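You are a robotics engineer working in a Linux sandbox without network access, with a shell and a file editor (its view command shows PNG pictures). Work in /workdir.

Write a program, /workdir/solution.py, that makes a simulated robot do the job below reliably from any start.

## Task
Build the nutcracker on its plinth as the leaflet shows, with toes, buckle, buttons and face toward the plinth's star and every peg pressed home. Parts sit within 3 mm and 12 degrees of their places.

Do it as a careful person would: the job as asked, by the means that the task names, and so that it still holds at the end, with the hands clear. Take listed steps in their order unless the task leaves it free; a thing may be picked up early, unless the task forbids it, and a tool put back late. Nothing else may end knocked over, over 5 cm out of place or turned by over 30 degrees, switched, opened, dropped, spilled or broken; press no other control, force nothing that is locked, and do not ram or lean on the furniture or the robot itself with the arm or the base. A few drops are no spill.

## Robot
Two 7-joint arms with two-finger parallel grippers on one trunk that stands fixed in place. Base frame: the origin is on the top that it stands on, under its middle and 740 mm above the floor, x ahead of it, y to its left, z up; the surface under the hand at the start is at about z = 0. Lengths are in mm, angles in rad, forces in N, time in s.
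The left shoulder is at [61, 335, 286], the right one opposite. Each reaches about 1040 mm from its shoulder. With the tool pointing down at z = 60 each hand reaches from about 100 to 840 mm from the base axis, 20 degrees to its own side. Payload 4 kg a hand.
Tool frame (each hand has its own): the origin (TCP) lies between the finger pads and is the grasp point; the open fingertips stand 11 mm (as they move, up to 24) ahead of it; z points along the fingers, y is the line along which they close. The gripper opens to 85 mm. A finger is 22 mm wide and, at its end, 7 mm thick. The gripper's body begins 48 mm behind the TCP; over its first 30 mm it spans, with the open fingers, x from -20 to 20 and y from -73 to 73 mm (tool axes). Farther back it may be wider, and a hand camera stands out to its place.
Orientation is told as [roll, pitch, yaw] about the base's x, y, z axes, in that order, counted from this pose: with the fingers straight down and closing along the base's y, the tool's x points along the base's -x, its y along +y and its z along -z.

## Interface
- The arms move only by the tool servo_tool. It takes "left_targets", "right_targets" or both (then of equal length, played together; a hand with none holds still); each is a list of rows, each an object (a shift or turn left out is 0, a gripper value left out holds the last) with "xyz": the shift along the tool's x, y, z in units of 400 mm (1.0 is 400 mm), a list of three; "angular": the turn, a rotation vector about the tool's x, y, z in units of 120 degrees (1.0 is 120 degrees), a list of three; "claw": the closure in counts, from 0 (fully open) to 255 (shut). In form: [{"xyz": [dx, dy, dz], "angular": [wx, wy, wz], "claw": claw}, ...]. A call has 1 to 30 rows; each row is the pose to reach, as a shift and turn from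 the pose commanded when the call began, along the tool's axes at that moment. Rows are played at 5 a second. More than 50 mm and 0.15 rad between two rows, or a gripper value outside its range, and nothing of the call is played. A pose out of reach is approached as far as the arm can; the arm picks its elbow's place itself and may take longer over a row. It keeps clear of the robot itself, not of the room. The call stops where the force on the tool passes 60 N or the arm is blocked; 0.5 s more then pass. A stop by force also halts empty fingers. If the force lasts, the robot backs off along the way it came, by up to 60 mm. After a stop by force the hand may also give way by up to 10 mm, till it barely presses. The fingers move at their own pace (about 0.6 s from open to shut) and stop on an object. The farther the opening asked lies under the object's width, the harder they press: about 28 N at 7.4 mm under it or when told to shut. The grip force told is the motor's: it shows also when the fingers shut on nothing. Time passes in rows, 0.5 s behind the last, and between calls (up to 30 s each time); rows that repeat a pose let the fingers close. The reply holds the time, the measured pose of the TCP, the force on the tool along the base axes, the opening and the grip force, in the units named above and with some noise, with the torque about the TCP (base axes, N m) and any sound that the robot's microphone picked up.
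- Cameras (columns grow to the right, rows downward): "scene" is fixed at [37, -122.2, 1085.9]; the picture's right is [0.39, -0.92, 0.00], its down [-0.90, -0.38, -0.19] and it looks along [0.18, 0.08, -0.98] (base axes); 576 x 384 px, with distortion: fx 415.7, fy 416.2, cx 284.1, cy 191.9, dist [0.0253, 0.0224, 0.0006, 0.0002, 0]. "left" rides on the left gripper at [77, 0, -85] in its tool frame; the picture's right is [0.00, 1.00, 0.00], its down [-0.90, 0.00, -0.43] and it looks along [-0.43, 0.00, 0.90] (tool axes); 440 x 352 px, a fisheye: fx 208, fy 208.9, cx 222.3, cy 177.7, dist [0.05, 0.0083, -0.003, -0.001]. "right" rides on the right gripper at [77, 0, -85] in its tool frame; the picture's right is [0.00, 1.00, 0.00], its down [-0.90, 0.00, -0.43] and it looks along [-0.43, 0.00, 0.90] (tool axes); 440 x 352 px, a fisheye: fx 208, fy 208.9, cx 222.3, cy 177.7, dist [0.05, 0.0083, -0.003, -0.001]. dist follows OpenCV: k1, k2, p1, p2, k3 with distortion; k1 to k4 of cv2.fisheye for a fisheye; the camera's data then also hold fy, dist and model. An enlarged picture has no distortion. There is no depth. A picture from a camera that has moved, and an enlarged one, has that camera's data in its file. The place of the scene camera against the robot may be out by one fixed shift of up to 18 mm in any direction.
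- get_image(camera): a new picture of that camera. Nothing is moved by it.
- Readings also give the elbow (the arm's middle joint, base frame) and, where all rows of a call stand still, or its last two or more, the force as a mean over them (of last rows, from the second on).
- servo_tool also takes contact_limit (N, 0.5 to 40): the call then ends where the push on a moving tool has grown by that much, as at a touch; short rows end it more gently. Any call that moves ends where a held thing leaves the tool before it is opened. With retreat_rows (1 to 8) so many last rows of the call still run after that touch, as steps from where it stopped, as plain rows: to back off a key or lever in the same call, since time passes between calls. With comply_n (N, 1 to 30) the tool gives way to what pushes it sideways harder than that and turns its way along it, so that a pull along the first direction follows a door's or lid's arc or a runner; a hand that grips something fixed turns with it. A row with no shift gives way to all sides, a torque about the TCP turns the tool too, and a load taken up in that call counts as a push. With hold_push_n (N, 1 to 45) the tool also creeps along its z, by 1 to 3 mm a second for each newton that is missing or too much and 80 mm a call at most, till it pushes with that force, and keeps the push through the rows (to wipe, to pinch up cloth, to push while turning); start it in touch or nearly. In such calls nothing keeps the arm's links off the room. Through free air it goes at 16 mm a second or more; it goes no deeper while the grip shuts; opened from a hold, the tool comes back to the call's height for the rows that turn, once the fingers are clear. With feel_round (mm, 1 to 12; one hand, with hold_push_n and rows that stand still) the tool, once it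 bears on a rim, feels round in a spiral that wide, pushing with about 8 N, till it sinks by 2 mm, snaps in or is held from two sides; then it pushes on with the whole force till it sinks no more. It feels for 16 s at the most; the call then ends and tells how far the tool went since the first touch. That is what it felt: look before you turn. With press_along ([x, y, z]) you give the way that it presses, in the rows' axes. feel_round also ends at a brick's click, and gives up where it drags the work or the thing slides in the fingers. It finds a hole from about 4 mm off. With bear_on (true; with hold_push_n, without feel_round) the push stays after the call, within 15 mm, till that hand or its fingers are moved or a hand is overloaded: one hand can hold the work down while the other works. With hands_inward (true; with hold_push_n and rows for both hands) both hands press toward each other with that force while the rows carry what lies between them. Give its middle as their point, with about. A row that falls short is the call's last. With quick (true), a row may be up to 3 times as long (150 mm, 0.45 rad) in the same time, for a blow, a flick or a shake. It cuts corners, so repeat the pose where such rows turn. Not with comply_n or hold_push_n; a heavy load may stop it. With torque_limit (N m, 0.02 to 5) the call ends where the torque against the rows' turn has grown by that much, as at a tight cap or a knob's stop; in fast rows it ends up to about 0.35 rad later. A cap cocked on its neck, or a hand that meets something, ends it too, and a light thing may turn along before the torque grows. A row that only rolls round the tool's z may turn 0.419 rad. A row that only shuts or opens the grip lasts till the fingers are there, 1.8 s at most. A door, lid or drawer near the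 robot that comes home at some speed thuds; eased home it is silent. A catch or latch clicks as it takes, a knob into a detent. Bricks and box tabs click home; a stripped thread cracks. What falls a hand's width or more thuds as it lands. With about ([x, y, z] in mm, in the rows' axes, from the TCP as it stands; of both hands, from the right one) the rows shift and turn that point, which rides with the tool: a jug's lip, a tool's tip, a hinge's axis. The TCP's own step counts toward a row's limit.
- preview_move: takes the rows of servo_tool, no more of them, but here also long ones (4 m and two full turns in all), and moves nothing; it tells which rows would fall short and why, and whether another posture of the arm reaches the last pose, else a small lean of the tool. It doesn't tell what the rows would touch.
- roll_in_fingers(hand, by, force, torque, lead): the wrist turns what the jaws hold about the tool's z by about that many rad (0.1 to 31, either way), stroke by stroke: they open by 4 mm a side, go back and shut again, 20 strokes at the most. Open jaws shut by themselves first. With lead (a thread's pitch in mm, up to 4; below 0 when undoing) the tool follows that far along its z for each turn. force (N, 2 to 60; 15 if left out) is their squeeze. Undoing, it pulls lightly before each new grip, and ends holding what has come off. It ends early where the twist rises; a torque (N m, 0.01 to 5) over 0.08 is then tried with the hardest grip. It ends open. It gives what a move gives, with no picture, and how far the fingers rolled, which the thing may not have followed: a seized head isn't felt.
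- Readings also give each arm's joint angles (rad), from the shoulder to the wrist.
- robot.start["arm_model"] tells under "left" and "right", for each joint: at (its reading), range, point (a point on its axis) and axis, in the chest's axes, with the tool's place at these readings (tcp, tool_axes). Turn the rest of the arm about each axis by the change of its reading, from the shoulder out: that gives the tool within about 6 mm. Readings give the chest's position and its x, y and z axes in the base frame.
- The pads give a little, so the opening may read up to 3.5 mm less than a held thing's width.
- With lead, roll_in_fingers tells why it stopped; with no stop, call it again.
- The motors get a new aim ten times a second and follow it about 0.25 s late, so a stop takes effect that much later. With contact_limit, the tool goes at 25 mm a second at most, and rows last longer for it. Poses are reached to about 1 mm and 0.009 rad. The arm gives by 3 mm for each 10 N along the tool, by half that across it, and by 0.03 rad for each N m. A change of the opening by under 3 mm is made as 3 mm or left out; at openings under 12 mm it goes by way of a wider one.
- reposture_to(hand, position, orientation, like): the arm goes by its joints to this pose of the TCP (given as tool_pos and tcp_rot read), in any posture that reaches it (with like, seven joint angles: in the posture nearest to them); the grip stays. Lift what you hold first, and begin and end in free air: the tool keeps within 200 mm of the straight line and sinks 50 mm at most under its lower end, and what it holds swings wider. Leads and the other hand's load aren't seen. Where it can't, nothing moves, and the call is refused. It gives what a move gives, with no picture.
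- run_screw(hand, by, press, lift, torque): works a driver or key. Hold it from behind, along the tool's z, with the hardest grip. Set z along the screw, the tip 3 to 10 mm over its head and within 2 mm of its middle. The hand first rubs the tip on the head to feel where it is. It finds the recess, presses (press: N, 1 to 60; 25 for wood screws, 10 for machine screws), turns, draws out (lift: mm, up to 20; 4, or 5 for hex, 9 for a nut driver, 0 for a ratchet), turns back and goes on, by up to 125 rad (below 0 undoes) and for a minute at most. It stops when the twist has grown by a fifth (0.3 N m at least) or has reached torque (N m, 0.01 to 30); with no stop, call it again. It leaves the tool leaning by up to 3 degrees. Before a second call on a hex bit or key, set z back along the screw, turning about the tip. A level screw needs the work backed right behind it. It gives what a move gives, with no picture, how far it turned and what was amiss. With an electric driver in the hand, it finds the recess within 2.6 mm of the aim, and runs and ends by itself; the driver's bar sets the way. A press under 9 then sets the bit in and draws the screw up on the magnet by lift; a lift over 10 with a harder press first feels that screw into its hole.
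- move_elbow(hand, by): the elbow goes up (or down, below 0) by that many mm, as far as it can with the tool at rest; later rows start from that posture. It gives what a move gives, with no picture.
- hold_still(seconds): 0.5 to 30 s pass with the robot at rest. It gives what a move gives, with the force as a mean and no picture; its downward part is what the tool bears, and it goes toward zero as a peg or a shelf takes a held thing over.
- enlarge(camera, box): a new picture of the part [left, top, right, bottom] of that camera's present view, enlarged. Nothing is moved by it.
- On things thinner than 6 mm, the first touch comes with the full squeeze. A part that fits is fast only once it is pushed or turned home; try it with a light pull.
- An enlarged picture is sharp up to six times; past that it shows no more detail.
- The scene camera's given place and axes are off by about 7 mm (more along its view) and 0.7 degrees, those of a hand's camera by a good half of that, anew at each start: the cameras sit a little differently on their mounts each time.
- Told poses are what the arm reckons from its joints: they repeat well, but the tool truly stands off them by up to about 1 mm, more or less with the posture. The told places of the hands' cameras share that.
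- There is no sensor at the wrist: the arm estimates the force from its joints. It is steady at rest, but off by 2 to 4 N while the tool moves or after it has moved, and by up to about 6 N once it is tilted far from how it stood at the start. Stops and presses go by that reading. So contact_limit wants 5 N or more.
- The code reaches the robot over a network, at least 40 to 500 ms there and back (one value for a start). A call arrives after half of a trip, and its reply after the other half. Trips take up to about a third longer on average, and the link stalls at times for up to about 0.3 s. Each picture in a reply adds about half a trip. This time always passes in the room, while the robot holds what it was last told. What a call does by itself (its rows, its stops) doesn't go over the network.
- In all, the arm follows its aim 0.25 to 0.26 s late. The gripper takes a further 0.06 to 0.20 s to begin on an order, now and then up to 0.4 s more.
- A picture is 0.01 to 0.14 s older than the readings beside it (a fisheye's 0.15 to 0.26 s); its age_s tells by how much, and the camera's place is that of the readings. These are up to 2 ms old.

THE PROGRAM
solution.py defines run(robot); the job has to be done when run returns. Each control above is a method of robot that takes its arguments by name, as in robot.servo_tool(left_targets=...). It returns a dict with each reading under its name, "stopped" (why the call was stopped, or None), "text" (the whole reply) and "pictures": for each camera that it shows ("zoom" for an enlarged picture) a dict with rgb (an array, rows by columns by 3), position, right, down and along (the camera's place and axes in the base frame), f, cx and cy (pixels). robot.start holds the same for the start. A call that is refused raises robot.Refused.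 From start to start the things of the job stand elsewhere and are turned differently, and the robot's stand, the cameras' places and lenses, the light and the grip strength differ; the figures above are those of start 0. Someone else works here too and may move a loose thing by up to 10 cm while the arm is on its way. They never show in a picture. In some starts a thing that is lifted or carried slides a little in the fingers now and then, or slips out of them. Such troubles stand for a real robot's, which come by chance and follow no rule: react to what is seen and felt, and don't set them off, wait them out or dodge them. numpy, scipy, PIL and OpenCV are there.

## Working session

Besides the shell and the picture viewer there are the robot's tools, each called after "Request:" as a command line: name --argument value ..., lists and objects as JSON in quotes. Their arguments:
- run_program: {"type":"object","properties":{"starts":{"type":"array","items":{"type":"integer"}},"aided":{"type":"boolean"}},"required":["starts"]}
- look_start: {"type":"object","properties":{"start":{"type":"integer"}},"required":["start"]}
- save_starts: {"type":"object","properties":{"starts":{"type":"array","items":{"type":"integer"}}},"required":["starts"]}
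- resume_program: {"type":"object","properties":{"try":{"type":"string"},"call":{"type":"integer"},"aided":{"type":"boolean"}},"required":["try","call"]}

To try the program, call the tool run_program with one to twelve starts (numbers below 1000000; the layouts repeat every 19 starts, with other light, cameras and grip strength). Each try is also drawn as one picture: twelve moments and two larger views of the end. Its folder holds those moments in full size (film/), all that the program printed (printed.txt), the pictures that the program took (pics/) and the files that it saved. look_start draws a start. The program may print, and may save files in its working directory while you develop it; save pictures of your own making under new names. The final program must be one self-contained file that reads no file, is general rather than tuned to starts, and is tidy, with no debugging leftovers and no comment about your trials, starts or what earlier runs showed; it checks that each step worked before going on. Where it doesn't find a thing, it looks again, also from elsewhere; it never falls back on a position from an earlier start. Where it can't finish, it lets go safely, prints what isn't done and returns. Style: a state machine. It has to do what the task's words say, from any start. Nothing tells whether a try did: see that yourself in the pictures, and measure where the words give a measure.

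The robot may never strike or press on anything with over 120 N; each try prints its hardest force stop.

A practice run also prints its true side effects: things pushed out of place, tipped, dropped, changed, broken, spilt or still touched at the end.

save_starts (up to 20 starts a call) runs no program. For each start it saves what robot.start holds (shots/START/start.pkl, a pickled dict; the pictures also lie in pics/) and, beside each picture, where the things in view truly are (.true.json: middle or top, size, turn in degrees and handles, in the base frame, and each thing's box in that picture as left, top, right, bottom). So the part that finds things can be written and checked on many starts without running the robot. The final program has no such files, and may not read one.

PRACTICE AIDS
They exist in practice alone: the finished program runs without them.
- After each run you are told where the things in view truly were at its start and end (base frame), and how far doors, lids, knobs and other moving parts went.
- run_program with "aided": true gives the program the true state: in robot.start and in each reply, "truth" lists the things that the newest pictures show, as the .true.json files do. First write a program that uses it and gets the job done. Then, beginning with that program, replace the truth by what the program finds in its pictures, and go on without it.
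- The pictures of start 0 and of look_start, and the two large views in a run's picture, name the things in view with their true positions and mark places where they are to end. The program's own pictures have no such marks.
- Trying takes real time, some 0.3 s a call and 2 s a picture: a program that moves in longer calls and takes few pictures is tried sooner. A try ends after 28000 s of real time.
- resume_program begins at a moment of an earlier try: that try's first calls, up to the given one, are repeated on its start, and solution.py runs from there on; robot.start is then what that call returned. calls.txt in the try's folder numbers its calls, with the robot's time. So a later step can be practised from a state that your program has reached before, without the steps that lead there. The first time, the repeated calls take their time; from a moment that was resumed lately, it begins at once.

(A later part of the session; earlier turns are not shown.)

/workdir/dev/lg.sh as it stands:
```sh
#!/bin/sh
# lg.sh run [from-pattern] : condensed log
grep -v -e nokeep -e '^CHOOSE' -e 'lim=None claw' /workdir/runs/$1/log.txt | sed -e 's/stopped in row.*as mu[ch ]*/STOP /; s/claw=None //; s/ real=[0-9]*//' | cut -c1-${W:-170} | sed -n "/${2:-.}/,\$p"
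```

```bash
cd /workdir/dev; cat p4_arm.py
```

```text
# ---------------------------------------------------------------- moving an arm

TALL_HEIGHT = 275.0     # a hand on its way stays over the leaflet and the figure till those are found,
LOOSE_HEIGHT = 88.0     # always over any part that may lie or stand about,
WAY_GAP = 14.0          # and so far from all that is known
CARRY_STEP = 8.0        # how far a load moves in one row
GIVE, TWIST_GIVE = 0.15, 3e-5       # the arm's give: mm for each N (twice that along the tool), rad for each N mm
OVER_FINGERS = pose_of(rot=turn_about("x", -13))    # a camera turned so sees its target clear of the fingers


class Setback(Exception):
    """A step did not work out."""


class Refusal(Setback):
    """The robot would not do a call."""


class NoWay(Setback):
    """No way through the air is clear."""


class FigureLost(Setback):
    """The plinth has to be found again."""


def clear_path(nodes, gaps, needed):
    """The shortest chain of these postures from the first to the second that keeps the needed gap, or None."""
    costs = np.linalg.norm((nodes[:, None] - nodes) * (1, 1.5, 1, 1.5, 0.5, 0.7, 0.3), axis=2) + 0.1
    checked = set()
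    for _ in range(400):
        lengths, before = dijkstra(costs, indices=0, return_predecessors=True)
        if np.isinf(lengths[1]):
            break
        path = [1]
        while path[0]:
            path.insert(0, before[path[0]])
        for a, b in zip(path, path[1:]):
            if (a, b) not in checked:
                checked.add((a, b))
                count = int(np.abs(nodes[b] - nodes[a]) @ (25, 30, 20, 25, 15, 15, 6)) + 3
                if gaps(np.linspace(nodes[a], nodes[b], count)).min() < needed:
                    costs[a, b] = costs[b, a] = np.inf
                    break
        else:
            return nodes[path]
    return None


class Link:
    """The robot's controls and its newest readings."""

    def __init__(self, robot):
        self.robot, self.readings, self.snaps = robot, dict(robot.start), 0

    def call(self, control, **arguments):
        """Works a control, keeps its readings and counts the snaps that are heard."""
        try:
            reply = getattr(self.robot, control)(**arguments)
        except self.robot.Refused as refusal:
            raise Refusal(f"{control} was refused: {refusal}") from refusal
        self.readings.update(reply)
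        self.snaps += any(sound in str(reply.get("heard")) for sound in ("snap", "click"))
        return reply


class Arm:
    """One arm with its hand, its camera and what it holds."""

    def __init__(self, link, hand):
        start = link.robot.start
        self.link, self.hand, self.other = link, hand, None
        self.chain = Chain(start["arm_model"][hand], start["chest position"])
        self.mirror = np.array([1, np.sign(self.chain.shoulder[1]), 1])
        self.lens, self.mount, self.calibrated = start["pictures"][hand], CAMERA_MOUNT, False
        self.aim, self.settled, self.way_back = self.pose, True, []
        self.load, self.grip, self.held_width = None, None, 0.0
        self.floor, self.parked, self.random = TALL_HEIGHT, None, np.random.default_rng(1)
        self.refused = np.full((1, 7), np.inf)

    @property
    def pose(self):
        rot = Rotation.from_euler("xyz", self.link.readings[self.hand + "_tcp_rot"]).as_matrix()
        return pose_of(self.link.readings[self.hand + "_tool_pos"], rot @ FINGERS_DOWN)

    @property
    def joints(self):
        return np.array(self.link.readings[self.hand + "_joint angles"])

    @property
    def width(self):
        return float(np.clip(self.link.readings[self.hand + "_grip_width"], 0, 85))

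    @property
    def force(self):
        return np.array(self.link.readings[self.hand + "_force"])

    def bodies(self, joints=None):
        """The hand, the upper arm and the forearm, in the present posture or another."""
        tool, points, _ = self.chain.forward(self.joints if joints is None else joints)
        return [Body(hand_shape(round(self.width)), self.pose if joints is None else tool)] + [
            Body(limb_shape(round(length)), pose_of(points[k], frame_along(points[k + 2] - points[k])))
            for k, length in zip((1, 3), self.chain.lengths)]

    def held(self):
        return [Body(self.load, self.pose @ self.grip)] if self.load else []

    def balls(self):
        """Balls in the tool's frame that fill the hand and its load."""
        return balls_for([self.width], self.load, self.grip[None] if self.load else None)[0]

    def way_gaps(self, obstacles, tools, balls):
        """The room that the hand has at these poses on a way through the air."""
        lowest = (carry(tools, balls[..., :3])[..., 2] - balls[..., 3]).min(-1)
        return np.minimum(gaps_at(obstacles, tools, balls), lowest - self.floor + WAY_GAP)

    def limb_gaps(self, obstacles, joints):
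        """The room that the limbs have in these postures; there is none in those that were refused."""
        unlike = np.abs(joints[:, None] - self.refused)[..., :6].max(2).min(1)
        return np.minimum(self.chain.limb_gaps(obstacles, joints), unlike * 100)

    def posture_gaps(self, obstacles, joints):
        return np.minimum(self.way_gaps(obstacles, self.chain.forward(joints)[0], self.balls()),
                          self.limb_gaps(obstacles, joints))

    def slants(self, obstacles, tools, balls):
        """For each pose, the level way off the arm's own base, off a wall or out from under the leaflet,
        or zeros where none of these is near."""
        places = tools[:, :3, 3] * (1, 1, 0)
        outward = places - self.chain.shoulder * (1, 1, 0)
        leaflets = [body for body in obstacles if body.shape is LEAFLET]
        roofed = np.any([gaps_at(leaflets, shifted(tools, UP * up), balls) < 2 for up in (40, 80, 120)], 0)
        walled = gaps_at(obstacles, shifted(tools, UP * 1200), balls) < WAY_GAP + 5
        return (unit(outward) * (np.linalg.norm(outward, axis=1) < 150)[:, None]
                + np.where(roofed[:, None], np.sign(places) * (0, 3, 0), unit((300, 0, 0) - places) * walled[:, None]))

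    def climb(self, obstacles, tools, balls):
        """The poses raised, aslant where need be, till they are in free air, and the least gap on the way up."""
        tools, least, low = tools.copy(), np.full(len(tools), FAR), np.arange(len(tools))
        slants = self.slants(obstacles, tools, balls)
        for number in range(24):
            low = low[self.way_gaps(obstacles, tools[low], balls[low]) < WAY_GAP + 5]
            if not len(low):
                break
            least[low] = np.minimum(least[low], gaps_at(obstacles, tools[low], balls[low, :len(hand_balls(0))]))
            aslant = low[slants[low].any(1)]
            if number > 1 and len(aslant):
                least[aslant] = np.minimum(least[aslant], gaps_at(obstacles, tools[aslant], balls[aslant]) + 3)
            tools[low, :3, 3] += 15 * UP + 8 * slants[low]
        least[low] = 0
        return tools, least

    def postures(self, obstacles, inner, *outers, like=None):
        """For straight ways from inner poses to outer ones: the best postures at all of these, and their cost.
        The wrist is kept like that at the other end of a load's way, as turning it over swings the load high."""
        first, fine = self.chain.refine(inner[:, None], self.chain.sketch(inner, (0, 25, -25, 50, -50)), 4)
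        joints = np.repeat(first[:, :, None], 1 + len(outers), 2)
        costs = np.where(fine, np.array([0, 0.3, 0.3, 1, 1] * 2) + 0.03 * np.abs(first - self.joints).sum(-1), np.inf)
        if like is not None:
            costs += 0.7 * np.maximum(np.abs(first - like[..., None, :])[..., 4:6].sum(-1) - 2, 0)
        worst = np.zeros(costs.shape)
        for number, poses in enumerate((inner, *outers)):
            which, kind = np.nonzero(np.isfinite(costs + worst))
            if len(which):
                there, fine = self.chain.refine(poses[which], first[which, kind], 6 if number else 1)
                joints[which, kind, number], gaps = there, self.limb_gaps(obstacles, there)
                cost = (np.maximum(40 - gaps, 0) / 40 + self.chain.strain(there)
                        + np.maximum(np.abs(there - first[which, kind]).max(1) - 0.6, 0) * 4)
                worst[which, kind] = np.maximum(worst[which, kind], np.where(fine & (gaps > WAY_GAP), cost, np.inf))
        return joints[np.arange(len(inner)), (costs + worst).argmin(1)], (costs + worst).min(1)

    def route(self, obstacles, goal):
        """Postures that lead from the present one to the goal, the hand kept low and clear."""
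        ends, gaps = np.array([self.joints, goal]), functools.partial(self.posture_gaps, obstacles)
        blends = np.linspace(*ends, 5)
        raised = shifted(self.chain.forward(blends)[0], UP * np.reshape((40, 100, 180, 300), (-1, 1, 1)))
        raised, fine = self.chain.refine(raised, np.broadcast_to(blends, (4, 5, 7)), 8)
        seeds = np.concatenate([raised[fine], blends * (1, 0, 1, 0, 1, 1, 1) + (0, 0, 0, 1.2, 0, 0, 0)])
        for spreads in ((0, 0.2, 0.4, 0.6), (0, 0.1, 0.2, 0.3, 0.5), (0.1, 0.2, 0.4, 0.6, 0.8)):
            others = np.concatenate([seeds + self.random.normal(0, spread, seeds.shape) for spread in spreads])
            others = others[(self.chain.leeway(others).min(1) > 0.1) & (gaps(others) > WAY_GAP)]
            path = clear_path(np.concatenate([ends, others]), gaps, min(WAY_GAP, gaps(ends).min() - 2))
            if path is not None:
                return path
            seeds = np.concatenate([seeds, ends.repeat(5, 0)])
        raise NoWay("no clear way")

    def hop(self, start, goal, pose=None):
        """Goes by the joints from one posture to another, by halves if that is far, sags or is refused."""
        tools = self.chain.forward(np.linspace(start, goal, 7))[0]
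        pose, heights, span = tools[-1] if pose is None else pose, tools[:, 2, 3], np.abs(goal - start).max()
        if span < 1.0 and heights.min() > min(heights[0], heights[-1]) - 25:
            try:
                reply = self.link.call(
                    "reposture_to", hand=self.hand, position=pose[:3, 3].tolist(), like=goal.tolist(),
                    orientation=Rotation.from_matrix(pose[:3, :3] @ FINGERS_DOWN).as_euler("xyz").tolist())
            except Refusal:
                if span < 0.4:
                    self.refused = np.vstack([self.refused, goal])
                    raise
            else:
                self.aim, self.settled = pose, False
                if reply["stopped"] or gap_between(self.pose, pose)[0] > 5:
                    self.aim = self.pose
                    raise Setback(reply["stopped"] or "the hand fell short")
                return
        self.hop(start, (start + goal) / 2)
        self.hop((start + goal) / 2, goal, pose)

    def glide(self, start, goal, pose=None):
        """Goes the way of a hop so slowly that a load which slips out does not roll far.
        Where the wrist is nearly straight, only a hop keeps to the posture."""
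        if start[5] * goal[5] < 0 or min(abs(start[5]), abs(goal[5])) < 0.25:
            return self.hop(start, goal, pose)
        ends = np.array([self.aim, self.chain.forward(goal)[0] if pose is None else pose])
        far, angle = gap_between(*ends @ self.grip)
        count = int(max(far / CARRY_STEP, angle / 4, 8 * np.abs(goal - start).max())) + 1
        if not self.play(np.concatenate([self.chain.forward(np.linspace(start, goal, count + 1)[1:-1])[0], ends[1:]])):
            self.aim = self.pose
            raise Setback(self.link.readings["stopped"])
        if np.abs(self.joints - goal).max() > 0.12 or gap_between(self.pose, self.aim)[0] > 3:
            self.aim = self.pose
            self.hop(self.joints, goal, ends[1])

    def travel(self, obstacles, pose, joints):
        """Goes through the air to a pose in this posture."""
        lack = WAY_GAP - self.way_gaps([], self.aim[None], self.balls())[0]
        if lack > 2:
            self.go(shifted(self.aim, UP * (lack + 4)), 12)
        nodes, (move, span) = self.route(obstacles, joints), (self.glide, 0.5) if self.load else (self.hop, 1.0)
        stops = np.concatenate([nodes[:1]] + [np.linspace(a, b, int(np.abs(b - a).max() / span) + 2)[1:]
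                                              for a, b in zip(nodes, nodes[1:])])
        for number in range(1, len(stops)):
            move(stops[number - 1], stops[number], pose if number == len(stops) - 1 else None)
            if self.emptied():
                raise Setback("it slipped out of the fingers")

    def emptied(self):
        """Whether the fingers have shut on the place of their load."""
        return bool(self.load) and self.width < self.held_width - 5

    def play(self, poses, claw=None, **limits):
        """Moves the tool through poses, a row for each. Tells whether nothing stopped it."""
        self.settled = False
        for batch in np.array_split(poses, -(-len(poses) // 30)):
            rows = [dict(xyz=(row[:3, 3] / 400).tolist(), angular=(rotvec_of(row[:3, :3]) / np.radians(120)).tolist(),
                         **({} if claw is None else {"claw": claw})) for row in inverse(self.aim) @ batch]
            reply = self.link.call("servo_tool", **{self.hand + "_targets": rows}, **limits)
            self.aim = batch[-1]
            if reply["stopped"]:
                return False
        return True

    def slide(self, goal, step=25.0, rest=0, **options):
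        """Moves the tool straight to a pose. Tells whether nothing stopped it."""
        start = self.aim
        twist = np.r_[goal[:3, 3] - start[:3, 3], rotvec_of(goal[:3, :3] @ start[:3, :3].T)]
        far = np.linalg.norm(twist[:3])
        count = int(max(far / step, np.linalg.norm(twist[3:]) / 0.1)) + 1
        shares = np.minimum(np.arange(1, count + rest + 1) / count, 1)
        if self.play(nudged(start, twist * shares[:, None], start[:3, 3]), **options):
            return True
        share = np.clip((self.pose[:3, 3] - start[:3, 3]) @ twist[:3] / (far ** 2 + 1e-9), 0, 1)
        self.aim = nudged(start, twist * share, start[:3, 3])
        return False

    def go(self, goal, step=25.0, **limits):
        """Moves the tool straight to a pose through free air."""
        went = self.slide(goal, step, **limits)
        far, angle = gap_between(self.pose, goal)
        if not went or far > 3 or angle > 2:
            self.aim = self.aim if not went else self.pose
            raise Setback("the hand fell short" if went else self.link.readings["stopped"])

    def enter(self, goal, step=5.0):
        """Moves gently among things, and remembers the way back."""
        self.way_back.append(self.aim)
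        self.go(goal, step, contact_limit=9)

    def push(self, home, point, most):
        """Pushes down toward a pose of the tool, harder by steps, making up for the arm's give and drift under
        a force at a point. Ends at the most force, at somewhat more than a snap took, or past that pose."""
        give = np.r_[GIVE * (UP + home[2, 2] * home[:3, 2]), TWIST_GIVE * np.cross(point - home[:3, 3], UP)]
        snaps, level, unloaded, against = self.link.snaps, self.pose[2, 3], self.force[2], np.zeros(2)
        for _ in range(32):
            force = self.force[2] - unloaded
            if self.link.snaps > snaps:
                snaps, most = self.link.snaps, max(force, 5) + 7
            if force > most or self.pose[2, 3] < home[2, 3] - 2.5:
                return
            drift = (self.pose - home)[:2, 3]
            level, against = level - 1.2, np.clip(against - 0.6 * (drift - np.clip(drift, -0.3, 0.3)), -6, 6)
            twist = -give * (self.pose[2, 3] - level) / give[2]
            twist[:3] = *twist[:2] + against, level - home[2, 3]
            if not self.slide(nudged(home, twist, home[:3, 3])):
                return

    def withdraw(self):
        while self.way_back:
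            self.slide(self.way_back.pop(), 12)

    def relax(self):
        """Stops pushing, without moving."""
        self.slide(self.pose, rest=1)

    def open_to(self, width):
        claw = np.interp(width, (0, 12, 39, 62, 85), (255, 208, 140, 74, 0))
        self.slide(self.aim, rest=3, claw=int(round(claw)))

    def photograph(self, point, radius):
        """An enlarged picture of what lies within a radius of a point."""
        if not self.settled:
            self.link.call("hold_still", seconds=0.5)
            self.settled = True
        local = carry(inverse(self.pose @ self.mount), point)
        off_axis = np.arctan2(np.hypot(*local[:2]), local[2])
        bent = off_axis * np.polyval([*self.lens["dist"][::-1], 1], off_axis ** 2)
        middle = (self.lens["cx"], self.lens["cy"]) + unit(local[:2]) * bent * self.lens["f"]
        size = np.array(self.lens["rgb"].shape[1::-1])
        half = int(np.clip(self.lens["f"] * np.arctan(radius / np.linalg.norm(local)), size[0] / 12, size[1] / 2 - 1))
        middle = np.clip(np.round(middle), half, size - half).astype(int)
        reply = self.link.call("enlarge", camera=self.hand, box=[*(middle - half).tolist(), *(middle + half).tolist()])
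        return View(reply["pictures"]["zoom"], self.pose @ self.mount, self.bodies() + self.other.bodies())

    def vantage(self, obstacles, hiders, target, offsets, costs):
        """The best pose and posture to look at a target from one of these offsets."""
        lines = target + offsets[:, None] * np.linspace(0.09, 1, 24)[:, None]
        costs = np.repeat(costs + np.maximum(12 - clearance(hiders, lines, 0), 0) * 0.5, 12)
        cameras = pose_of(target + offsets, frame_along(-offsets))[:, None] @ pose_of(
            rot=turn_about("z", np.arange(0, 360, 30))) @ OVER_FINGERS
        tools = (cameras @ inverse(self.mount)).reshape(-1, 4, 4)
        least, best, balls = np.inf, None, np.concatenate([self.balls(), hand_balls(85)])
        for some in np.array_split(np.argsort(costs), len(costs) // 400 + 1):
            some = some[(costs[some] < least - 0.5) & (self.way_gaps(obstacles, tools[some], balls) > WAY_GAP + 10)]
            if len(some):
                joints, strain = self.postures(obstacles, tools[some])
                limbs = limbs_at(self.chain.forward(joints[:, 0])[1])[:, :, None]
                in_sight = np.linalg.norm(limbs - lines[some // 12, None], axis=-1).min((1, 2))
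                totals = (costs[some] + strain + 0.15 * np.abs(joints[:, 0] - self.joints).sum(1)
                          + np.maximum(130 - in_sight, 0) / 20)
                if totals.min() < least:
                    least, best = totals.min(), (tools[some[totals.argmin()]], joints[totals.argmin(), 0])
        if not best:
            raise Setback("no place to look from")
        return best


def ways_up(azimuths, elevations):
    """Unit vectors for all pairs of these angles (degrees), with the angles of each."""
    azimuth, elevation = (a.ravel() for a in np.meshgrid(azimuths, elevations))
    return (turn_about("z", azimuth) @ turn_about("y", -elevation))[..., 0], azimuth, elevation
```

```bash
cd /workdir/dev; cat p7_job.py
```

```text
# ---------------------------------------------------------------- the job

SETBACKS_ALLOWED = 14       # for each part
SURVEY_SPOTS = ((470, 420), (470, 110), (160, 130), (160, 480))     # for the left hand; mirrored for the right
ALL_ROUND = np.arange(0, 360, 20)
PECKS = [np.vstack([np.zeros(3), ways_up(np.arange(first, 360, 90), [0])[0] * aside])     # where a peg feels
         for first, aside in ((0, 1.1), (45, 1.2), (0, 2.2), (45, 2.2))]                  # for its hole, round by round
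LOOSE_FORCES = 5, 8, 12, 12         # the most that a part is pushed with, in the grip and then press by press,
SNAP_FORCES = 22, 28, 38, 45        # if it sits loosely and if it snaps home


class Job:
    """The state machine. Each state is a method that returns the next state, or raises a Setback."""

    def __init__(self, robot):
        self.link = Link(robot)
        self.arms = left, right = [Arm(self.link, hand) for hand in HANDS]
        left.other, right.other = right, left
        self.room = Room(self.arms)
        self.planner, self.random = Planner(self.room), np.random.default_rng(3)
        self.part = self.arm = self.plan = self.seat = self.spot = None
        self.surveys = self.setbacks = self.presses = self.snaps_before = 0
        self.views = []
        self.surveyed = self.helping = False

    def run(self):
        """Steps through the states. A fit or a plan that has nothing to work on counts as a setback, too."""
        state = self.survey
        while state and self.setbacks < SETBACKS_ALLOWED:
            try:
                state = state()
            except (Setback, ValueError, IndexError) as setback:
                print(f"{self.part.name if self.part else 'survey'}: {setback}")
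                self.setbacks += 1
                state = functools.partial(self.recover, setback)
        self.finish()

    # ---- means that the states share

    def around(self, arm):
        return self.room.obstacles() + arm.other.bodies() + arm.other.held()

    def park(self, arm):
        if arm.parked and gap_between(arm.pose, arm.parked[0])[0] > 5:
            self.helping = False
            arm.travel(self.around(arm), *arm.parked)

    def park_both(self):
        """Parks the arms as far as that can be done; one may have to wait for the other."""
        for arm in self.arms * 2:
            with contextlib.suppress(Setback):
                self.park(arm)

    def make_way(self, arm):
        """Parks the other arm, if need be after this one."""
        try:
            self.park(arm.other)
        except NoWay:
            self.park(arm)
            self.park(arm.other)

    def travel(self, arm, pose, joints, later=()):
        """Moves an arm through the air. An idle arm that is in its way, now or in later postures, goes first."""
        other, postures = arm.other, np.array([joints, *later])
        if not other.load and min(gaps_at(other.bodies(), arm.chain.forward(postures)[0], arm.balls()).min(),
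                                  arm.chain.limb_gaps(other.bodies(), postures).min() + 15) < 30:
            self.make_way(arm)
        try:
            arm.travel(self.around(arm), pose, joints)
        except NoWay:
            if other.load:
                raise
            self.make_way(arm)
            arm.travel(self.around(arm), pose, joints)

    def photograph(self, arm, point, radius):
        return arm.photograph(point, radius).develop(self.room.scene() + arm.held() + arm.other.held(),
                                                     self.room.usual_cast)

    def station(self, arm, point, offsets, costs, subject=None, others=None):
        """Brings an arm's camera to look at a point, from the best of these offsets."""
        room, parked = self.room, arm.other.bodies(arm.other.parked[1])
        hiders = room.obstacles([room.table, subject]) + (others or arm.other.bodies())
        obstacles = room.obstacles() + (others or (arm.other.bodies() + arm.other.held() if arm.other.load else parked))
        self.travel(arm, *arm.vantage(obstacles, hiders, point, offsets, costs))

    def looks(self, arm, point, radius, distance, elevations, subject=None, unlike=(), along=(0, 0, 0)):
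        """Pictures of a point from about these elevations, as many as can be had: each from another side
        than the rest and the views that they are to be unlike, and by choice along a line."""
        views = []
        for wanted in elevations:
            ways, _, elevation = ways_up(ALL_ROUND, np.clip(wanted + np.array([-10, 0, 10, 25]), 15, 88))
            costs = np.abs(elevation - wanted) / 20 + self.random.random(len(ways)) * 0.2 - 2.5 * np.abs(ways @ along)
            for view in [*unlike, *views]:
                costs += np.maximum(65 - degrees_between(ways, view.eye - point), 0) / 12
            with contextlib.suppress(Setback):
                self.station(arm, point, ways * distance, costs, subject)
                views.append(self.photograph(arm, point, radius))
        return views

    def arm_for(self, point):
        """The arm on a point's side, unless it holds something."""
        arm = self.arms[int(point[1] < 0)]
        return arm.other if arm.load else arm

    def calibrate(self, arm):
        """Finds how the camera sits on its hand, from views of the plinth. Returns the change."""
        figure = self.room.figure
        views = self.looks(arm, figure.centre, 100, 250, (50, 50, 85, 50))
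        plinth = Body(figure.shape, figure.pose)
        hits, counts, twist = fit(views, [plinth], [(5, 5, 1, 0.1, 0.1, 2)], self.room.scene([figure]),
                                  (12, 8, 5, 3, 2, 1, 0.6), mount_slack=(5, 0.6))
        if np.sum(hits > 0.4 * counts) < 3:
            raise FigureLost("the plinth does not show as it should")
        change = pose_of(twist[:3], turn(twist[3:]))
        arm.mount, arm.calibrated, figure.pose = arm.mount @ change, True, plinth.pose
        return change

    def goal(self, lead=(0, 0, 0)):
        """The tool's pose that puts the held part this far from its seat."""
        return self.room.figure.pose @ shifted(self.spot, lead) @ inverse(self.arm.grip)

    def offset(self, pose):
        """Where a part at this pose is, counted from its seat, and by how many degrees it is turned from it."""
        seat = self.room.figure.pose @ self.spot
        pose = spun_like(pose, seat) if self.part.symmetric else pose
        return (pose[:3, 3] - seat[:3, 3]) @ self.room.figure.pose[:3, :3], gap_between(pose, seat)[1]

    def height(self):
        """How far the held part is over its seat."""
        return self.offset(self.arm.pose @ self.arm.grip)[0][2]

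    def seated(self):
        """Whether the part stands in its seat, home or not."""
        off, turned = self.offset(self.part.body.pose)
        return np.hypot(*off[:2]) < 5 and turned < 10 and abs(off[2]) < self.part.peg_length - 1

    def snapped(self):
        return self.link.snaps > self.snaps_before

    def push(self, home):
        crown = carry(self.room.figure.pose @ self.spot, self.part.crown)
        self.arm.push(home, crown, (SNAP_FORCES if self.part.snaps else LOOSE_FORCES)[self.presses])
        self.arm.relax()

    def call_helper(self, postures):
        """Brings the idle hand's camera to see the seat from the side, clear of the working arm in these postures.
        The staff is seen along the line of the pads, about which it can swing."""
        arm, part, self.helping = self.arm, self.part, False
        point = carry(self.room.figure.pose @ self.spot, UP * (85 if part.shape is STAFF else 8))
        ghosts = arm.bodies() + arm.held() + [body for joints in postures for body in arm.bodies(joints)]
        tool = arm.chain.forward(postures[0])[0]
        ways, _, elevations = ways_up(ALL_ROUND, (15, 25, 35, 45, 55))
        costs = (np.abs(elevations - 25) / 20 + np.maximum(ways[:, 1] * arm.mirror[1], 0)
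                 + ((degrees_between(ways, (tool @ arm.mount)[:3, 3] - point) - 90) / 32) ** 2
                 + 8 * (part.shape is STAFF) * (1 - (unit(ways * (1, 1, 0)) @ tool[:3, 1]) ** 2))
        distances = np.array([[210], [280], [360], [450]])
        with contextlib.suppress(Setback):
            self.station(arm.other, point, (ways * distances[:, None]).reshape(-1, 3),
                         (costs + np.abs(distances - 260) / 130).ravel(), part.body, ghosts)
            self.helping = True
            if arm.other.width < 80:
                arm.other.open_to(85)

    def gauge(self, pose):
        """The pose of the part, expected at this one near its seat, as both cameras show it with the figure."""
        seat, part = self.room.figure.pose @ self.spot, self.part
        ends = np.concatenate([carry(pose, part.shape.corners), carry(seat, [(0, 0, -35)])])
        point = (ends.min(0) + ends.max(0)) / 2
        radius = np.linalg.norm(ends - point, axis=1).max() + 20
        views = [self.photograph(self.arm, point, radius)]
        if self.helping:
            if part.shape is STAFF and part.held:
                point, radius = carry(pose, UP * 15), 100
            views.append(self.photograph(self.arm.other, point, radius))
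        return self.room.gauge(part, pose, views)

    def gauge_held(self):
        """Measures the held part at the figure. Returns by how much it has moved in the hand (mm, degrees)."""
        arm = self.arm
        pose = self.gauge(arm.pose @ arm.grip)
        if pose is None:
            raise Setback("it does not show in the hand")
        before, arm.grip = arm.grip, inverse(arm.pose) @ pose
        return gap_between(*(grip @ pose_of(self.part.shape.centre) for grip in (before, arm.grip)))

    def approach(self, plan):
        """Puts the open hand round the part as planned, after a last look at it from the way in."""
        room, part, arm, self.arm = self.room, self.part, plan.arm, plan.arm
        self.planner.tried.append((arm, plan.pick.inner))
        arm.open_to(plan.grasp["width"] + plan.spare)
        self.travel(arm, plan.pick.empty, plan.pick.joints[2], plan.pick.joints)
        arm.enter(backed(plan.pick.inner, plan.grasp["back"] + 10))
        view, scene = self.photograph(arm, part.body.centre, part.shape.radius + 20), room.scene([part.body])
        pose = room.follow(part, part.body.pose, [view], scene)
        sight = unit(part.body.centre - view.eye)
        if pose is None or np.linalg.norm(np.cross(carry(pose, part.shape.centre) - part.body.centre, sight)) > 4:
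            raise Setback("it has moved")
        before, views = part.body.pose, self.views[1:] + copies([view, view])
        fit(views, [part.body], [(2, 2, 2, 2, 2, 2)], scene, (3, 2, 1, 0.6), (0.5, 0.1))
        part.body.pose = spun_like(part.body.pose, before) if part.symmetric else part.body.pose
        arm.enter(part.body.pose @ plan.grasp["tool"])

    def take(self, plan):
        """Shuts the hand on the part as planned."""
        arm, part, grasp = plan.arm, self.part, plan.grasp
        self.approach(plan)
        arm.open_to(0)
        if not max(0 if grasp["rough"] else grasp["width"] - 5, 3) < arm.width < grasp["width"] + 3:
            arm.open_to(grasp["width"] + plan.spare)
            raise Setback("the fingers did not close on it")
        arm.load, arm.held_width, part.held = part.shape, arm.width + np.clip(grasp["width"] - arm.width, 1, 3.5), True
        arm.grip = inverse(arm.pose) @ part.body.pose
        arm.grip[1, 3] = inverse(grasp["tool"])[1, 3] + grasp["aside"]

    def let_go(self, back=10.0):
        """Opens the hand, draws it back by so much more than it must, and leaves the part where it is."""
        arm, part = self.arm, self.part
        grasp = grasp_held(arm)[0]
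        part.body, part.held, arm.load = arm.held()[0], False, None
        away = backed(arm.aim, grasp["back"] + back)
        arm.way_back = [arm.climb(self.around(arm), away[None], balls_for([grasp["width"] + NARROW_SPARE]))[0][0], away]
        arm.open_to(grasp["width"] + NARROW_SPARE)
        arm.withdraw()

    def put_away(self):
        """Lowers the held part onto a free spot, or where it is, and lets go."""
        plan = self.planner.putting_away(self.part, self.arm)
        if plan:
            with contextlib.suppress(NoWay):
                self.travel(self.arm, plan.place.loaded, plan.place.joints[1], plan.place.joints)
        self.arm.slide(shifted(self.arm.aim, -UP * 400), 5, contact_limit=7)
        self.let_go()

    # ---- states

    def survey(self):
        """Looks over the whole table and finds the plinth, the boards and the leaflet."""
        room, views = self.room, {}
        self.surveys, self.surveyed, self.helping = self.surveys + 1, False, False
        self.park_both()
        for arm in self.arms:
            arm.floor = TALL_HEIGHT
            arm.parked = arm.parked or arm.vantage(room.obstacles(), [], arm.mirror * (330, 400, 0),
                                                   ways_up((150, 180, 210), (70, 80))[0] * 520, np.zeros(6))
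        for arm in self.arms:
            spots = np.c_[SURVEY_SPOTS + self.random.normal(0, 40, (4, 2)) * (self.surveys > 1), np.zeros(4)]
            views[arm] = [view for spot in spots * arm.mirror if not arm.load
                          for view in self.looks(arm, spot, 270, 480, [78 if self.surveys % 2 else 62])]
        self.views = sum(views.values(), [])
        if len(self.views) < 3:
            raise Setback("the table cannot be looked over")
        if not room.figure:
            room.measure_table(self.views)
        if not room.find_figure(self.views):
            raise FigureLost("the plinth was not found")
        room.find_furniture(self.views)
        if not room.leaflet or len(room.boards) < 2:
            raise FigureLost("the boards and the leaflet were not all found")
        room.presume_staff()
        for arm in self.arms:
            arm.floor = LOOSE_HEIGHT
        for arm in self.arms[::-1]:
            change = np.eye(4) if arm.calibrated else self.calibrate(arm)
            for view in views[arm]:
                view.pose = view.pose @ change
        return self.take_stock

    def take_stock(self):
        """Looks over the boards, at later times also under the leaflet, and finds the loose parts."""
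        room = self.room
        for nook in carry(room.easel.pose, EASEL_NOOKS) if self.surveys > 1 else ():
            self.views += self.looks(self.arm_for(nook), nook, 130, 300, [40])
        for board in room.boards:
            self.views += self.looks(self.arm_for(board.centre), board.centre * (1, 1, 0) + UP * 40, 190, 400, (52, 52))
            room.refit_board(board, self.views)
        room.find_parts(self.views, [part for part in room.parts if not part.home and not part.held])
        self.surveyed = True
        return self.choose

    def choose(self):
        """Takes up the first part that is not home."""
        part = self.room.next_part()
        if part is not self.part:
            self.part, self.setbacks, self.snaps_before = part, 0, self.link.snaps
            self.planner.tried, self.planner.laid = [], []
        return part and (self.inspect if part.held else self.locate)

    def locate(self):
        """Looks closely at the part till its pose is certain, and at what lies next to it."""
        room, part, self.helping = self.room, self.part, False
        if not part.body:
            part.not_at = []
            raise Setback("it was not found")
        centre, size = part.body.centre, part.shape.radius
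        arm, distance = self.arm_for(centre), 200 + size
        self.arm, self.presses = arm, 0
        self.views, margin = self.looks(arm, centre, size + 105, distance + 30, [65], part.body), None
        if not self.views:
            self.park_both()
            self.views = self.looks(arm, centre, size + 105, distance + 90, [65], part.body)
        trial = self.views and room.best_trial(part, self.views, centre, 125)
        part.body = trial.body if trial else part.body
        for _ in range(3 if trial else 0):
            front = part.body.pose[:3, 1] * (not part.symmetric)
            self.views += self.looks(arm, part.body.centre, size + 35, distance, [50], part.body, self.views, front)
            margin = room.pin_down(part, self.views, part.body.centre, 40)
            if margin and margin > 700:
                break
        if margin is None:
            part.body, part.not_at = None, part.not_at[-1:] + [centre]
            raise Setback("it is not where it was seen")
        for self.seat in part.seats:
            self.spot = pose_of(self.seat)
            if self.seated():
                return self.verify
        near = [other for other in room.parts if other is not part and not other.home and (
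            not other.body or np.linalg.norm(other.body.centre - centre) < 190)]
        room.update_about(self.views, near, centre)
        return self.pick

    def pick(self):
        """Takes the part and lifts it into free air."""
        part, plan = self.part, self.planner.plan(self.part, self.arms)
        if not plan or plan.cost - plan.goal.cost > 14 + self.setbacks:
            plan = cheapest([plan, self.planner.freeing(part, self.arms)])
        if not plan:
            return self.rake
        arm = plan.arm
        self.take(plan)
        top = arm.climb(self.around(arm), arm.aim[None], arm.balls()[None])[0][0]
        arm.way_back = [top]
        arm.go(shifted(arm.aim, UP * 14), 4)
        arm.go(top, CARRY_STEP)
        arm.way_back = []
        return self.set_aside if plan.grasp["rough"] else self.inspect

    def rake(self):
        """Slowly draws the part out of a narrow place with one finger, to take it where there is room."""
        plan = self.planner.raking(self.part, self.arms)
        if not plan:
            raise Setback("no grasp suits")
        arm = plan.arm
        self.setbacks += 1
        self.approach(plan)
        arm.slide(shifted(arm.aim, arm.aim[:3, 1] * RAKE_LENGTH), 2, contact_limit=7)
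        arm.way_back += [backed(arm.aim, plan.grasp["back"] + 10), shifted(arm.aim, arm.aim[:3, 1] * -2)]
        arm.withdraw()
        return self.locate

    def inspect(self):
        """Measures how the part sits in the hand."""
        arm, part = self.arm, self.part
        held = arm.held()[0]
        pose = self.room.follow(part, held.pose, [self.photograph(arm, held.centre, part.shape.radius + 15)],
                                self.room.scene())
        if pose is not None:
            arm.grip = inverse(arm.pose) @ pose
        return self.carry

    def carry(self):
        """Brings the part over its seat, or over a place to lay it down."""
        arm = self.arm
        self.plan = plan = self.planner.plan(self.part, self.arms)
        if not plan:
            return self.set_aside
        if plan.goal.seat:
            self.seat, self.spot = plan.goal.seat, inverse(self.room.figure.pose) @ plan.goal.pose
            self.call_helper(plan.place.joints)
        self.travel(arm, plan.place.loaded, plan.place.joints[1], plan.place.joints)
        return self.align if plan.goal.seat else self.lay_down if plan.goal.next_grasp is None else self.pass_on

    def lay_down(self):
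        """Lays the part down to take it anew."""
        arm, inner = self.arm, self.plan.place.inner
        self.setbacks += 1
        self.planner.laid.append(self.plan.goal.pose[2, :3])
        arm.enter(shifted(inner, self.plan.goal.lead))
        arm.slide(shifted(inner, -UP * 1.5), 2, contact_limit=6)
        arm.relax()
        self.let_go()
        return self.locate

    def pass_on(self):
        """Gives the part to the other hand."""
        giver, part = self.arm, self.part
        self.setbacks += 1
        part.body, self.views = giver.held()[0], []
        plan = self.planner.taking_over(part, giver.other, self.plan.goal.next_grasp)
        if not plan:
            raise Setback("the other hand cannot get at it")
        try:
            self.take(plan)
        finally:
            self.arm = giver
        self.let_go(PASSING_BACK)
        self.arm, part.held, plan.arm.way_back = plan.arm, True, []
        return self.inspect

    def set_aside(self):
        """Puts the part down anyhow, to take it anew."""
        self.setbacks += 1
        self.put_away()
        return self.locate

    def align(self):
        """Lowers the part to just over its seat, measuring on the way."""
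        arm, figure = self.arm, self.room.figure.pose
        if not self.helping:
            self.call_helper(self.plan.place.joints)
        slid, turned = self.gauge_held()
        if slid > 6 or turned > 8 or gap_between(figure, self.room.figure.pose)[0] > 8:
            self.setbacks += 1
            return self.carry
        for lead in self.part.leads:
            arm.enter(self.goal(lead))
            for _ in range(3):
                self.gauge_held()
                off, turned = self.offset(arm.pose @ arm.grip)
                if np.linalg.norm((off - lead)[:2]) > 7:
                    raise Setback("it has slid in the hand")
                arm.enter(self.goal(lead))
                if np.linalg.norm(off - lead) < 2 and turned < 2:
                    break
        return self.insert

    def insert(self):
        """Feels for the hole with the peg, and pushes the part home as far as the grip will.
        A peg that has been pushed in is never pulled back, as the figure would come along."""
        arm, length = self.arm, self.part.peg_length
        arm.way_back.append(self.goal(UP * (length + 4)))
        for asides in PECKS:
            for aside in asides:
                arm.slide(self.goal(aside + UP * (length + 3)), 4, contact_limit=9)
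                for _ in range(2):
                    if self.height() > length + 0.5:
                        arm.slide(self.goal(aside), 2, contact_limit=7)
                if self.height() < length - (2.3 if self.part.snaps else 5):
                    self.push(self.goal(aside))
                    self.let_go()
                    return self.verify
                arm.slide(self.goal(aside + UP * (length + 3)), 4)
            self.gauge_held()
        raise Setback("the peg does not find its hole")

    def verify(self):
        """Looks whether the part is home."""
        part = self.part
        if not self.helping:
            self.call_helper([self.arm.joints])
        pose = self.gauge(part.body.pose)
        if pose is not None:
            part.body.pose = pose
        if not self.snapped() and (pose is None or not self.seated()):
            raise Setback("it does not stand in its seat")
        off, turned = self.offset(part.body.pose)
        proud, askew = pose is not None and off[2] > 1.2, part.crown_peg and turned > 6 and self.presses < 3
        if askew or ((proud and not self.presses) if self.snapped() else proud or (part.snaps and self.presses < 2)):
            return self.press
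        self.room.fix(part, self.seat)
        return self.choose

    def press(self):
        """Presses the part home with the fingertips, which hold a leg by its upper peg and turn it straight."""
        part, opening = self.part, self.part.crown_peg and self.part.crown_peg + NARROW_SPARE
        if self.presses == len(SNAP_FORCES) - 1:
            raise Setback("it does not go home")
        self.presses += 1
        choices = [(*self.planner.pressing(part, arm, opening), arm) for arm in (self.arm, self.arm.other)]
        cost, inner, outer, joints, arm = min(choices, key=lambda choice: choice[0] + 3 * (choice[-1] is not self.arm))
        if np.isinf(cost):
            raise Setback("there is no room to press it")
        self.arm, self.helping, home = arm, self.helping and arm is self.arm, self.room.figure.pose @ self.spot
        arm.open_to(opening)
        self.travel(arm, outer, joints[1], joints)
        arm.enter(shifted(inner, UP * 3))
        arm.way_back.append(arm.aim)
        arm.open_to(0)
        straight = spun_like(part.body.pose, home)
        sink = carry(home, part.crown) - carry(straight, part.crown)
        self.push(shifted(straight @ inverse(part.body.pose) @ inner, sink))
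        arm.open_to(opening)
        arm.withdraw()
        part.body.pose = home
        return self.verify

    def recover(self, setback):
        """Brings the hands back into free air and takes the work up again from what is known."""
        part = self.part
        for arm in self.arms:
            arm.withdraw()
            if arm.emptied():
                centre = arm.held()[0].centre
                part.body.pose = shifted(part.body.pose, (centre - part.body.centre) * (1, 1, 0))
                arm.load, part.held = None, False
        if isinstance(setback, FigureLost) or not self.surveyed or not part.body:
            return self.survey
        return self.set_aside if part.held and self.setbacks % 5 == 4 else self.choose

    def finish(self):
        """Leaves the hands empty and clear, and tells what is not done."""
        for arm in self.arms:
            with contextlib.suppress(Setback):
                arm.withdraw()
                if arm.load:
                    self.put_away()
        self.park_both()
        undone = [part.name for part in self.room.parts if not part.home]
        print("Not done: " + ", ".join(undone) if undone else "The nutcracker is built.")


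def run(robot):
    Job(robot).run()
```

```bash
cd /workdir/dev; W=190 ./lg.sh 035_start75 plume | grep -v "^   follow" | head -50; cat hooks.py | head -80
```

```text
LOCATE plume #774 t=1357
   pin o071 2694.0 [ 164.6 -277.4    7.7] tilt 89 first 0.75/2.2 best[0] 0.75/2.2
PICK plume #781 t=1371
   plan None
   plan l c=14.1 g=4.1 w=16+9.0 as=0 at=[-14.9 -16.4   0.2] lean 20/20 [ 161.4 -269.     7.6]
RECOVER plume #797 t=1431 the hand fell short
INSPECT plume #798 t=1432
CARRY plume #800 t=1433
   plan l c=14.0 g=0.0 w=16+None as=0 at=[-14.6 -16.7  -0. ] lean -1/21 [353.1 306.6  22.6]
   REFUSED servo_tool was refused: row 1 steps farther than a row can; nothing moved [0.94, 0.7, -0.86, 1.45, -2.37, -0.95, -0.66] 0 0
RECOVER plume #800 t=1433 servo_tool was refused: row 1 steps farther than a row can; nothing moved
INSPECT plume #800 t=1433
CARRY plume #802 t=1436
   plan l c=14.0 g=0.0 w=16+None as=0 at=[-14.7 -16.7  -0.1] lean -1/21 [353.1 306.6  22.6]
   REFUSED servo_tool was refused: row 1 steps farther than a row can; nothing moved [0.94, 0.7, -0.86, 1.45, -2.37, -0.95, -0.66] 0 0
RECOVER plume #802 t=1436 servo_tool was refused: row 1 steps farther than a row can; nothing moved
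INSPECT plume #802 t=1436
CARRY plume #804 t=1438
   plan l c=14.0 g=0.0 w=16+None as=0 at=[-14.6 -16.6   0. ] lean -1/21 [353.1 306.6  22.6]
   REFUSED servo_tool was refused: row 1 steps farther than a row can; nothing moved [0.94, 0.7, -0.86, 1.45, -2.37, -0.95, -0.66] 0 0
RECOVER plume #804 t=1438 servo_tool was refused: row 1 steps farther than a row can; nothing moved
SET_ASIDE plume #804 t=1438
   REFUSED servo_tool was refused: row 1 steps farther than a row can; nothing moved [0.94, 0.7, -0.86, 1.45, -2.37, -0.95, -0.66] 0 0
RECOVER plume #804 t=1438 servo_tool was refused: row 1 steps farther than a row can; nothing moved
INSPECT plume #804 t=1438
CARRY plume #806 t=1440
   plan l c=13.9 g=0.0 w=16+None as=0 at=[-14.8 -16.9  -0.5] lean -1/21 [353.1 306.6  22.6]
   REFUSED servo_tool was refused: row 1 steps farther than a row can; nothing moved [0.94, 0.7, -0.86, 1.45, -2.37, -0.95, -0.66] 0 0
RECOVER plume #806 t=1440 servo_tool was refused: row 1 steps farther than a row can; nothing moved
INSPECT plume #806 t=1440
CARRY plume #808 t=1442
   plan l c=14.0 g=0.0 w=16+None as=0 at=[-14.6 -16.7  -0. ] lean -1/21 [353.1 306.6  22.6]
   REFUSED servo_tool was refused: row 1 steps farther than a row can; nothing moved [0.94, 0.7, -0.86, 1.45, -2.37, -0.95, -0.66] 0 0
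RECOVER plume #808 t=1442 servo_tool was refused: row 1 steps farther than a row can; nothing moved
INSPECT plume #808 t=1442
CARRY plume #810 t=1444
   plan l c=14.0 g=0.0 w=16+None as=0 at=[-14.5 -16.6   0.2] lean -1/21 [353.1 306.6  22.6]
   REFUSED servo_tool was refused: row 1 steps farther than a row can; nothing moved [0.94, 0.7, -0.86, 1.45, -2.37, -0.95, -0.66] 0 0
RECOVER plume #810 t=1444 servo_tool was refused: row 1 steps farther than a row can; nothing moved
SET_ASIDE plume #810 t=1444
   REFUSED servo_tool was refused: row 1 steps farther than a row can; nothing moved [0.94, 0.7, -0.86, 1.45, -2.37, -0.95, -0.66] 0 0
RECOVER plume #810 t=1444 servo_tool was refused: row 1 steps farther than a row can; nothing moved
INSPECT plume #810 t=1444
CARRY plume #812 t=1446
   plan l c=14.0 g=0.0 w=16+None as=0 at=[-14.7 -16.7  -0.2] lean -1/21 [353.1 306.6  22.6]
   REFUSED servo_tool was refused: row 1 steps farther than a row can; nothing moved [0.94, 0.7, -0.86, 1.45, -2.37, -0.95, -0.66] 0 0
RECOVER plume #812 t=1446 servo_tool was refused: row 1 steps farther than a row can; nothing moved
INSPECT plume #812 t=1446
CARRY plume #814 t=1448
   plan l c=14.0 g=0.0 w=16+None as=0 at=[-14.6 -16.7   0. ] lean -1/21 [353.1 306.6  22.6]


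# ======== dev hooks
import time,pickle,traceback,os
np.set_printoptions(precision=1,suppress=True,linewidth=200)
_L=open('log.txt','w'); _S=dict(n=0,calls=0,job=None,t0=time.time()); _DUMP=[]
def log(*a): print(*a,file=_L,flush=True)
def _overlay(view,bodies,others=[]):
    im=view.rgb.copy()
    for b,c in zip(bodies,[(0,255,255),(255,0,255),(255,255,0)]*9):
        P=visible_edges(view,b,[o for o in bodies if o is not b]+others,2.0)[0]
        for u in view.project(carry(b.pose,P)): cv2.circle(im,(int(u[0]*16),int(u[1]*16)),9,c,-1,cv2.LINE_AA,4)
    return im
def _save(tag,views,bodies,others=[]):
    _S['n']+=1; name=f"o{_S['n']:03d}_{tag}.jpg".replace(' ','_')
    cv2.imwrite(name,np.hstack([_overlay(v,bodies,others) for v in views])[...,::-1],[1,88]); return name[:4]
def _wrap(cls,name,after=None,before=None):
    f=getattr(cls,name)
    def g(*a,**k):
        if before: before(*a,**k)
        r=f(*a,**k)
        if after: after(r,*a,**k)
        return r
    g.__name__=name; setattr(cls,name,g)
_call=Link.call
def call(self,control,**k):
    _S['calls']+=1
    try: r=_call(self,control,**k)
    except Setback as e:
        _S['calls']-=1; log('   REFUSED',e,np.round(self.readings.get(k.get('hand','left')+'_joint angles'),2).tolist(),np.round(k.get('like',0),2).tolist(),np.round(k.get('position',0)).tolist()); raise
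    h=k.get('hand') or k.get('camera') or ('left' if 'left_targets' in k else 'right')
    for t in r.get('truth') or []: _S[t['name']]=t
    if control=='servo_tool':
        rows=k[h+'_targets']
        if not _S.get('push') and (r['stopped'] or r.get('heard') or 'claw' in rows[0] or k.get('contact_limit',9)!=9):
            j=_S['job']; a=[a for a in j.arms if a.hand==h][0]; off=''
            if a.load and j.spot is not None and 'claw' not in rows[0]: off=j.offset(a.pose@a.grip)[0]
            log(f"    #{_S['calls']} {h[0]} lim={k.get('contact_limit')} claw={rows[0].get('claw')} w={r[h+'_grip_width']} F={np.array(r[h+'_force'])} off={off} {str(r['stopped'] or '')[:70]} {r.get('heard') or ''}")
        if _S.get('push'): _S['push'].append(f"{(Arm.pose.fget(_S['job'].arm)[2,3]-_S['home'][2,3]):.1f}/{r[h+'_force'][2]:.0f}{r.get('heard') or ''}{'!' if r['stopped'] else ''}")
    elif r.get('stopped') or r.get('heard'): log(f"    #{_S['calls']} {control} {r.get('stopped')} {r.get('heard')}")
    return r
Link.call=call
for _n in 'survey take_stock choose locate pick rake inspect carry lay_down pass_on set_aside align insert verify press recover finish'.split():
    def _b(job,*a,_n=_n): _S['job']=job; log(f"{_n.upper()} {job.part.name if job.part else ''} #{_S['calls']} t={job.link.readings['t']:.0f} real={time.time()-_S['t0']:.0f}",*a)
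    _wrap(Job,_n,before=_b)
def _d(b): return f"{b.centre} tilt {degrees_between(b.pose[:3,2],UP):.0f}"
_wrap(Room,'find_parts',lambda r,room,views,parts:[log('  ',room.extent.ravel(),'figure',room.figure.pose[:3,3],[b.centre for b in room.boards]),log('  ','; '.join(f"{p.name} {_d(p.body) if p.body else None}" for p in parts)),[_save('survey',views[k:k+4],room.scene()[4:],room.scene()[:4]) for k in range(0,len(views),4)]])
_wrap(Job,'calibrate',lambda r,job,arm:log('   mount',(inverse(CAMERA_MOUNT)@arm.mount)[:3,3],job.room.figure.pose[:3,3]))
def _dump(tag,room,part,views,**k):
    if DUMP:
        B=lambda b:(b.shape.bulks,[(s.corners,s.paint) for s in b.shape.solids],b.pose) if b.shape not in _NAMED else (_NAMED[b.shape],b.pose)
        pickle.dump(dict(tag=tag,part=part.name,views=[dict(rgb=v.rgb,f=v.f,cx=v.middle[0],cy=v.middle[1],pose=v.pose,hiders=[B(b) for b in v.hiders]) for v in views],cast=room.usual_cast,
          scene=[B(b) for b in room.scene([room.figure,part.body])],figure=B(room.figure),**k),open(f"d{_S['n']+1:03d}.pkl",'wb'))
_NAMED={v:k for k,v in globals().items() if isinstance(v,Shape)}
_judge=judge
def judge(*a,**k):
    t=_judge(*a,**k); _S.setdefault('trials',[]).append(t); return t
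def _tr():
    T=_S.pop('trials',[]); b=max(T,key=lambda t:t.score) if T else None
    return f"first {T[0].share:.2f}/{T[0].quality:.1f}"+(f" best[{[t is b for t in T].index(True)}] {b.share:.2f}/{b.quality:.1f}" if len(T)>1 else '') if T else ''
_wrap(Room,'pin_down',lambda r,room,part,views,*a:log('   pin',_save('pin_'+part.name,views,[part.body],room.scene([part.body])),r and round(r,0),_d(part.body),_tr()),before=lambda room,part,views,*a:[_S.pop('trials',0),_dump('pin',room,part,views,pose=part.body.pose)])
_follow=Room.follow
def follow(room,part,pose,views,scene):
    _S.pop('trials',0)
    if not _S.get('ing'): _dump('follow',room,part,views,pose=pose)
    r=_follow(room,part,pose,views,scene); c=pose_of(part.shape.centre)
    _S['fol']=f"{_tr()} moved {np.array(gap_between(r@c,pose@c)) if r is not None else None}"
    if not _S.get('ing'): log('   follow',_save('follow_'+part.name,views,[Body(part.shape,pose if r is None else r)],scene),_S['fol'])
    return r
Room.follow=follow
_gauge=Room.gauge
def gauge(room,part,pose,views):
    _S['ing']=True; r=None; f0=room.figure.pose; _dump('gauge',room,part,views,pose=pose); _S['fol']=''
    try: r=_gauge(room,part,pose,views); return r
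    finally:
        _S['ing']=False; o=_S['job'].offset(r) if r is not None else None
        log('   gauge',_save('gauge_'+part.name,views,[Body(part.shape,pose if r is None else r),room.figure],room.scene([room.figure,part.body])),o and f'off {o[0]} {o[1]:.1f}',f'fig {(room.figure.pose-f0)[:3,3]}',_S['fol'])
Room.gauge=gauge
def _pl(p,*a,**k):
    if not p: return log('   plan None')
```

```bash
cd /workdir/runs/035_start75; ls | grep -v "^o[0-9]" | head -40; sed -n '775,803p' calls.txt | cut -c1-330; cat printed.txt | head -12
```

```text
calls.txt
d004.pkl
d005.pkl
d006.pkl
d007.pkl
d008.pkl
d009.pkl
d010.pkl
d011.pkl
d012.pkl
d013.pkl
d014.pkl
d015.pkl
d016.pkl
d017.pkl
d018.pkl
d019.pkl
d020.pkl
d021.pkl
d022.pkl
d023.pkl
d024.pkl
d025.pkl
d026.pkl
d027.pkl
d028.pkl
d029.pkl
d030.pkl
d031.pkl
d032.pkl
d033.pkl
d034.pkl
d035.pkl
d036.pkl
d037.pkl
d038.pkl
d039.pkl
d040.pkl
d041.pkl
d042.pkl
775 1361.6 s reposture_to
776 1362.7 s hold_still
777 1362.8 s enlarge
778 1366.8 s reposture_to
779 1370.3 s reposture_to
780 1371.4 s hold_still
781 1371.5 s enlarge
782 1386.5 s servo_tool
783 1389.7 s reposture_to
784 1393.0 s reposture_to
785 1396.1 s reposture_to
786 1399.8 s reposture_to
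787 1403.4 s reposture_to
788 1407.0 s reposture_to
789 1413.2 s servo_tool
790 1419.2 s servo_tool
791 1420.3 s hold_still
792 1420.3 s enlarge
793 1422.5 s servo_tool
794 1424.1 s servo_tool
795 1425.5 s servo_tool
796 1429.9 s servo_tool
797 1431.3 s servo_tool
798 1432.1 s servo_tool
799 1433.2 s hold_still
800 1433.3 s enlarge
801 1435.7 s hold_still
802 1435.8 s enlarge
803 1437.5 s hold_still
coat: stopped in row 6 (left hand): the held thing left the tool; the commanded pose is now the measured one
plume: the hand fell short
plume: servo_tool was refused: row 1 steps farther than a row can; nothing moved
plume: servo_tool was refused: row 1 steps farther than a row can; nothing moved
plume: servo_tool was refused: row 1 steps farther than a row can; nothing moved
plume: servo_tool was refused: row 1 steps farther than a row can; nothing moved
plume: servo_tool was refused: row 1 steps farther than a row can; nothing moved
plume: servo_tool was refused: row 1 steps farther than a row can; nothing moved
plume: servo_tool was refused: row 1 steps farther than a row can; nothing moved
plume: servo_tool was refused: row 1 steps farther than a row can; nothing moved
plume: servo_tool was refused: row 1 steps farther than a row can; nothing moved
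plume: servo_tool was refused: row 1 steps farther than a row can; nothing moved
```

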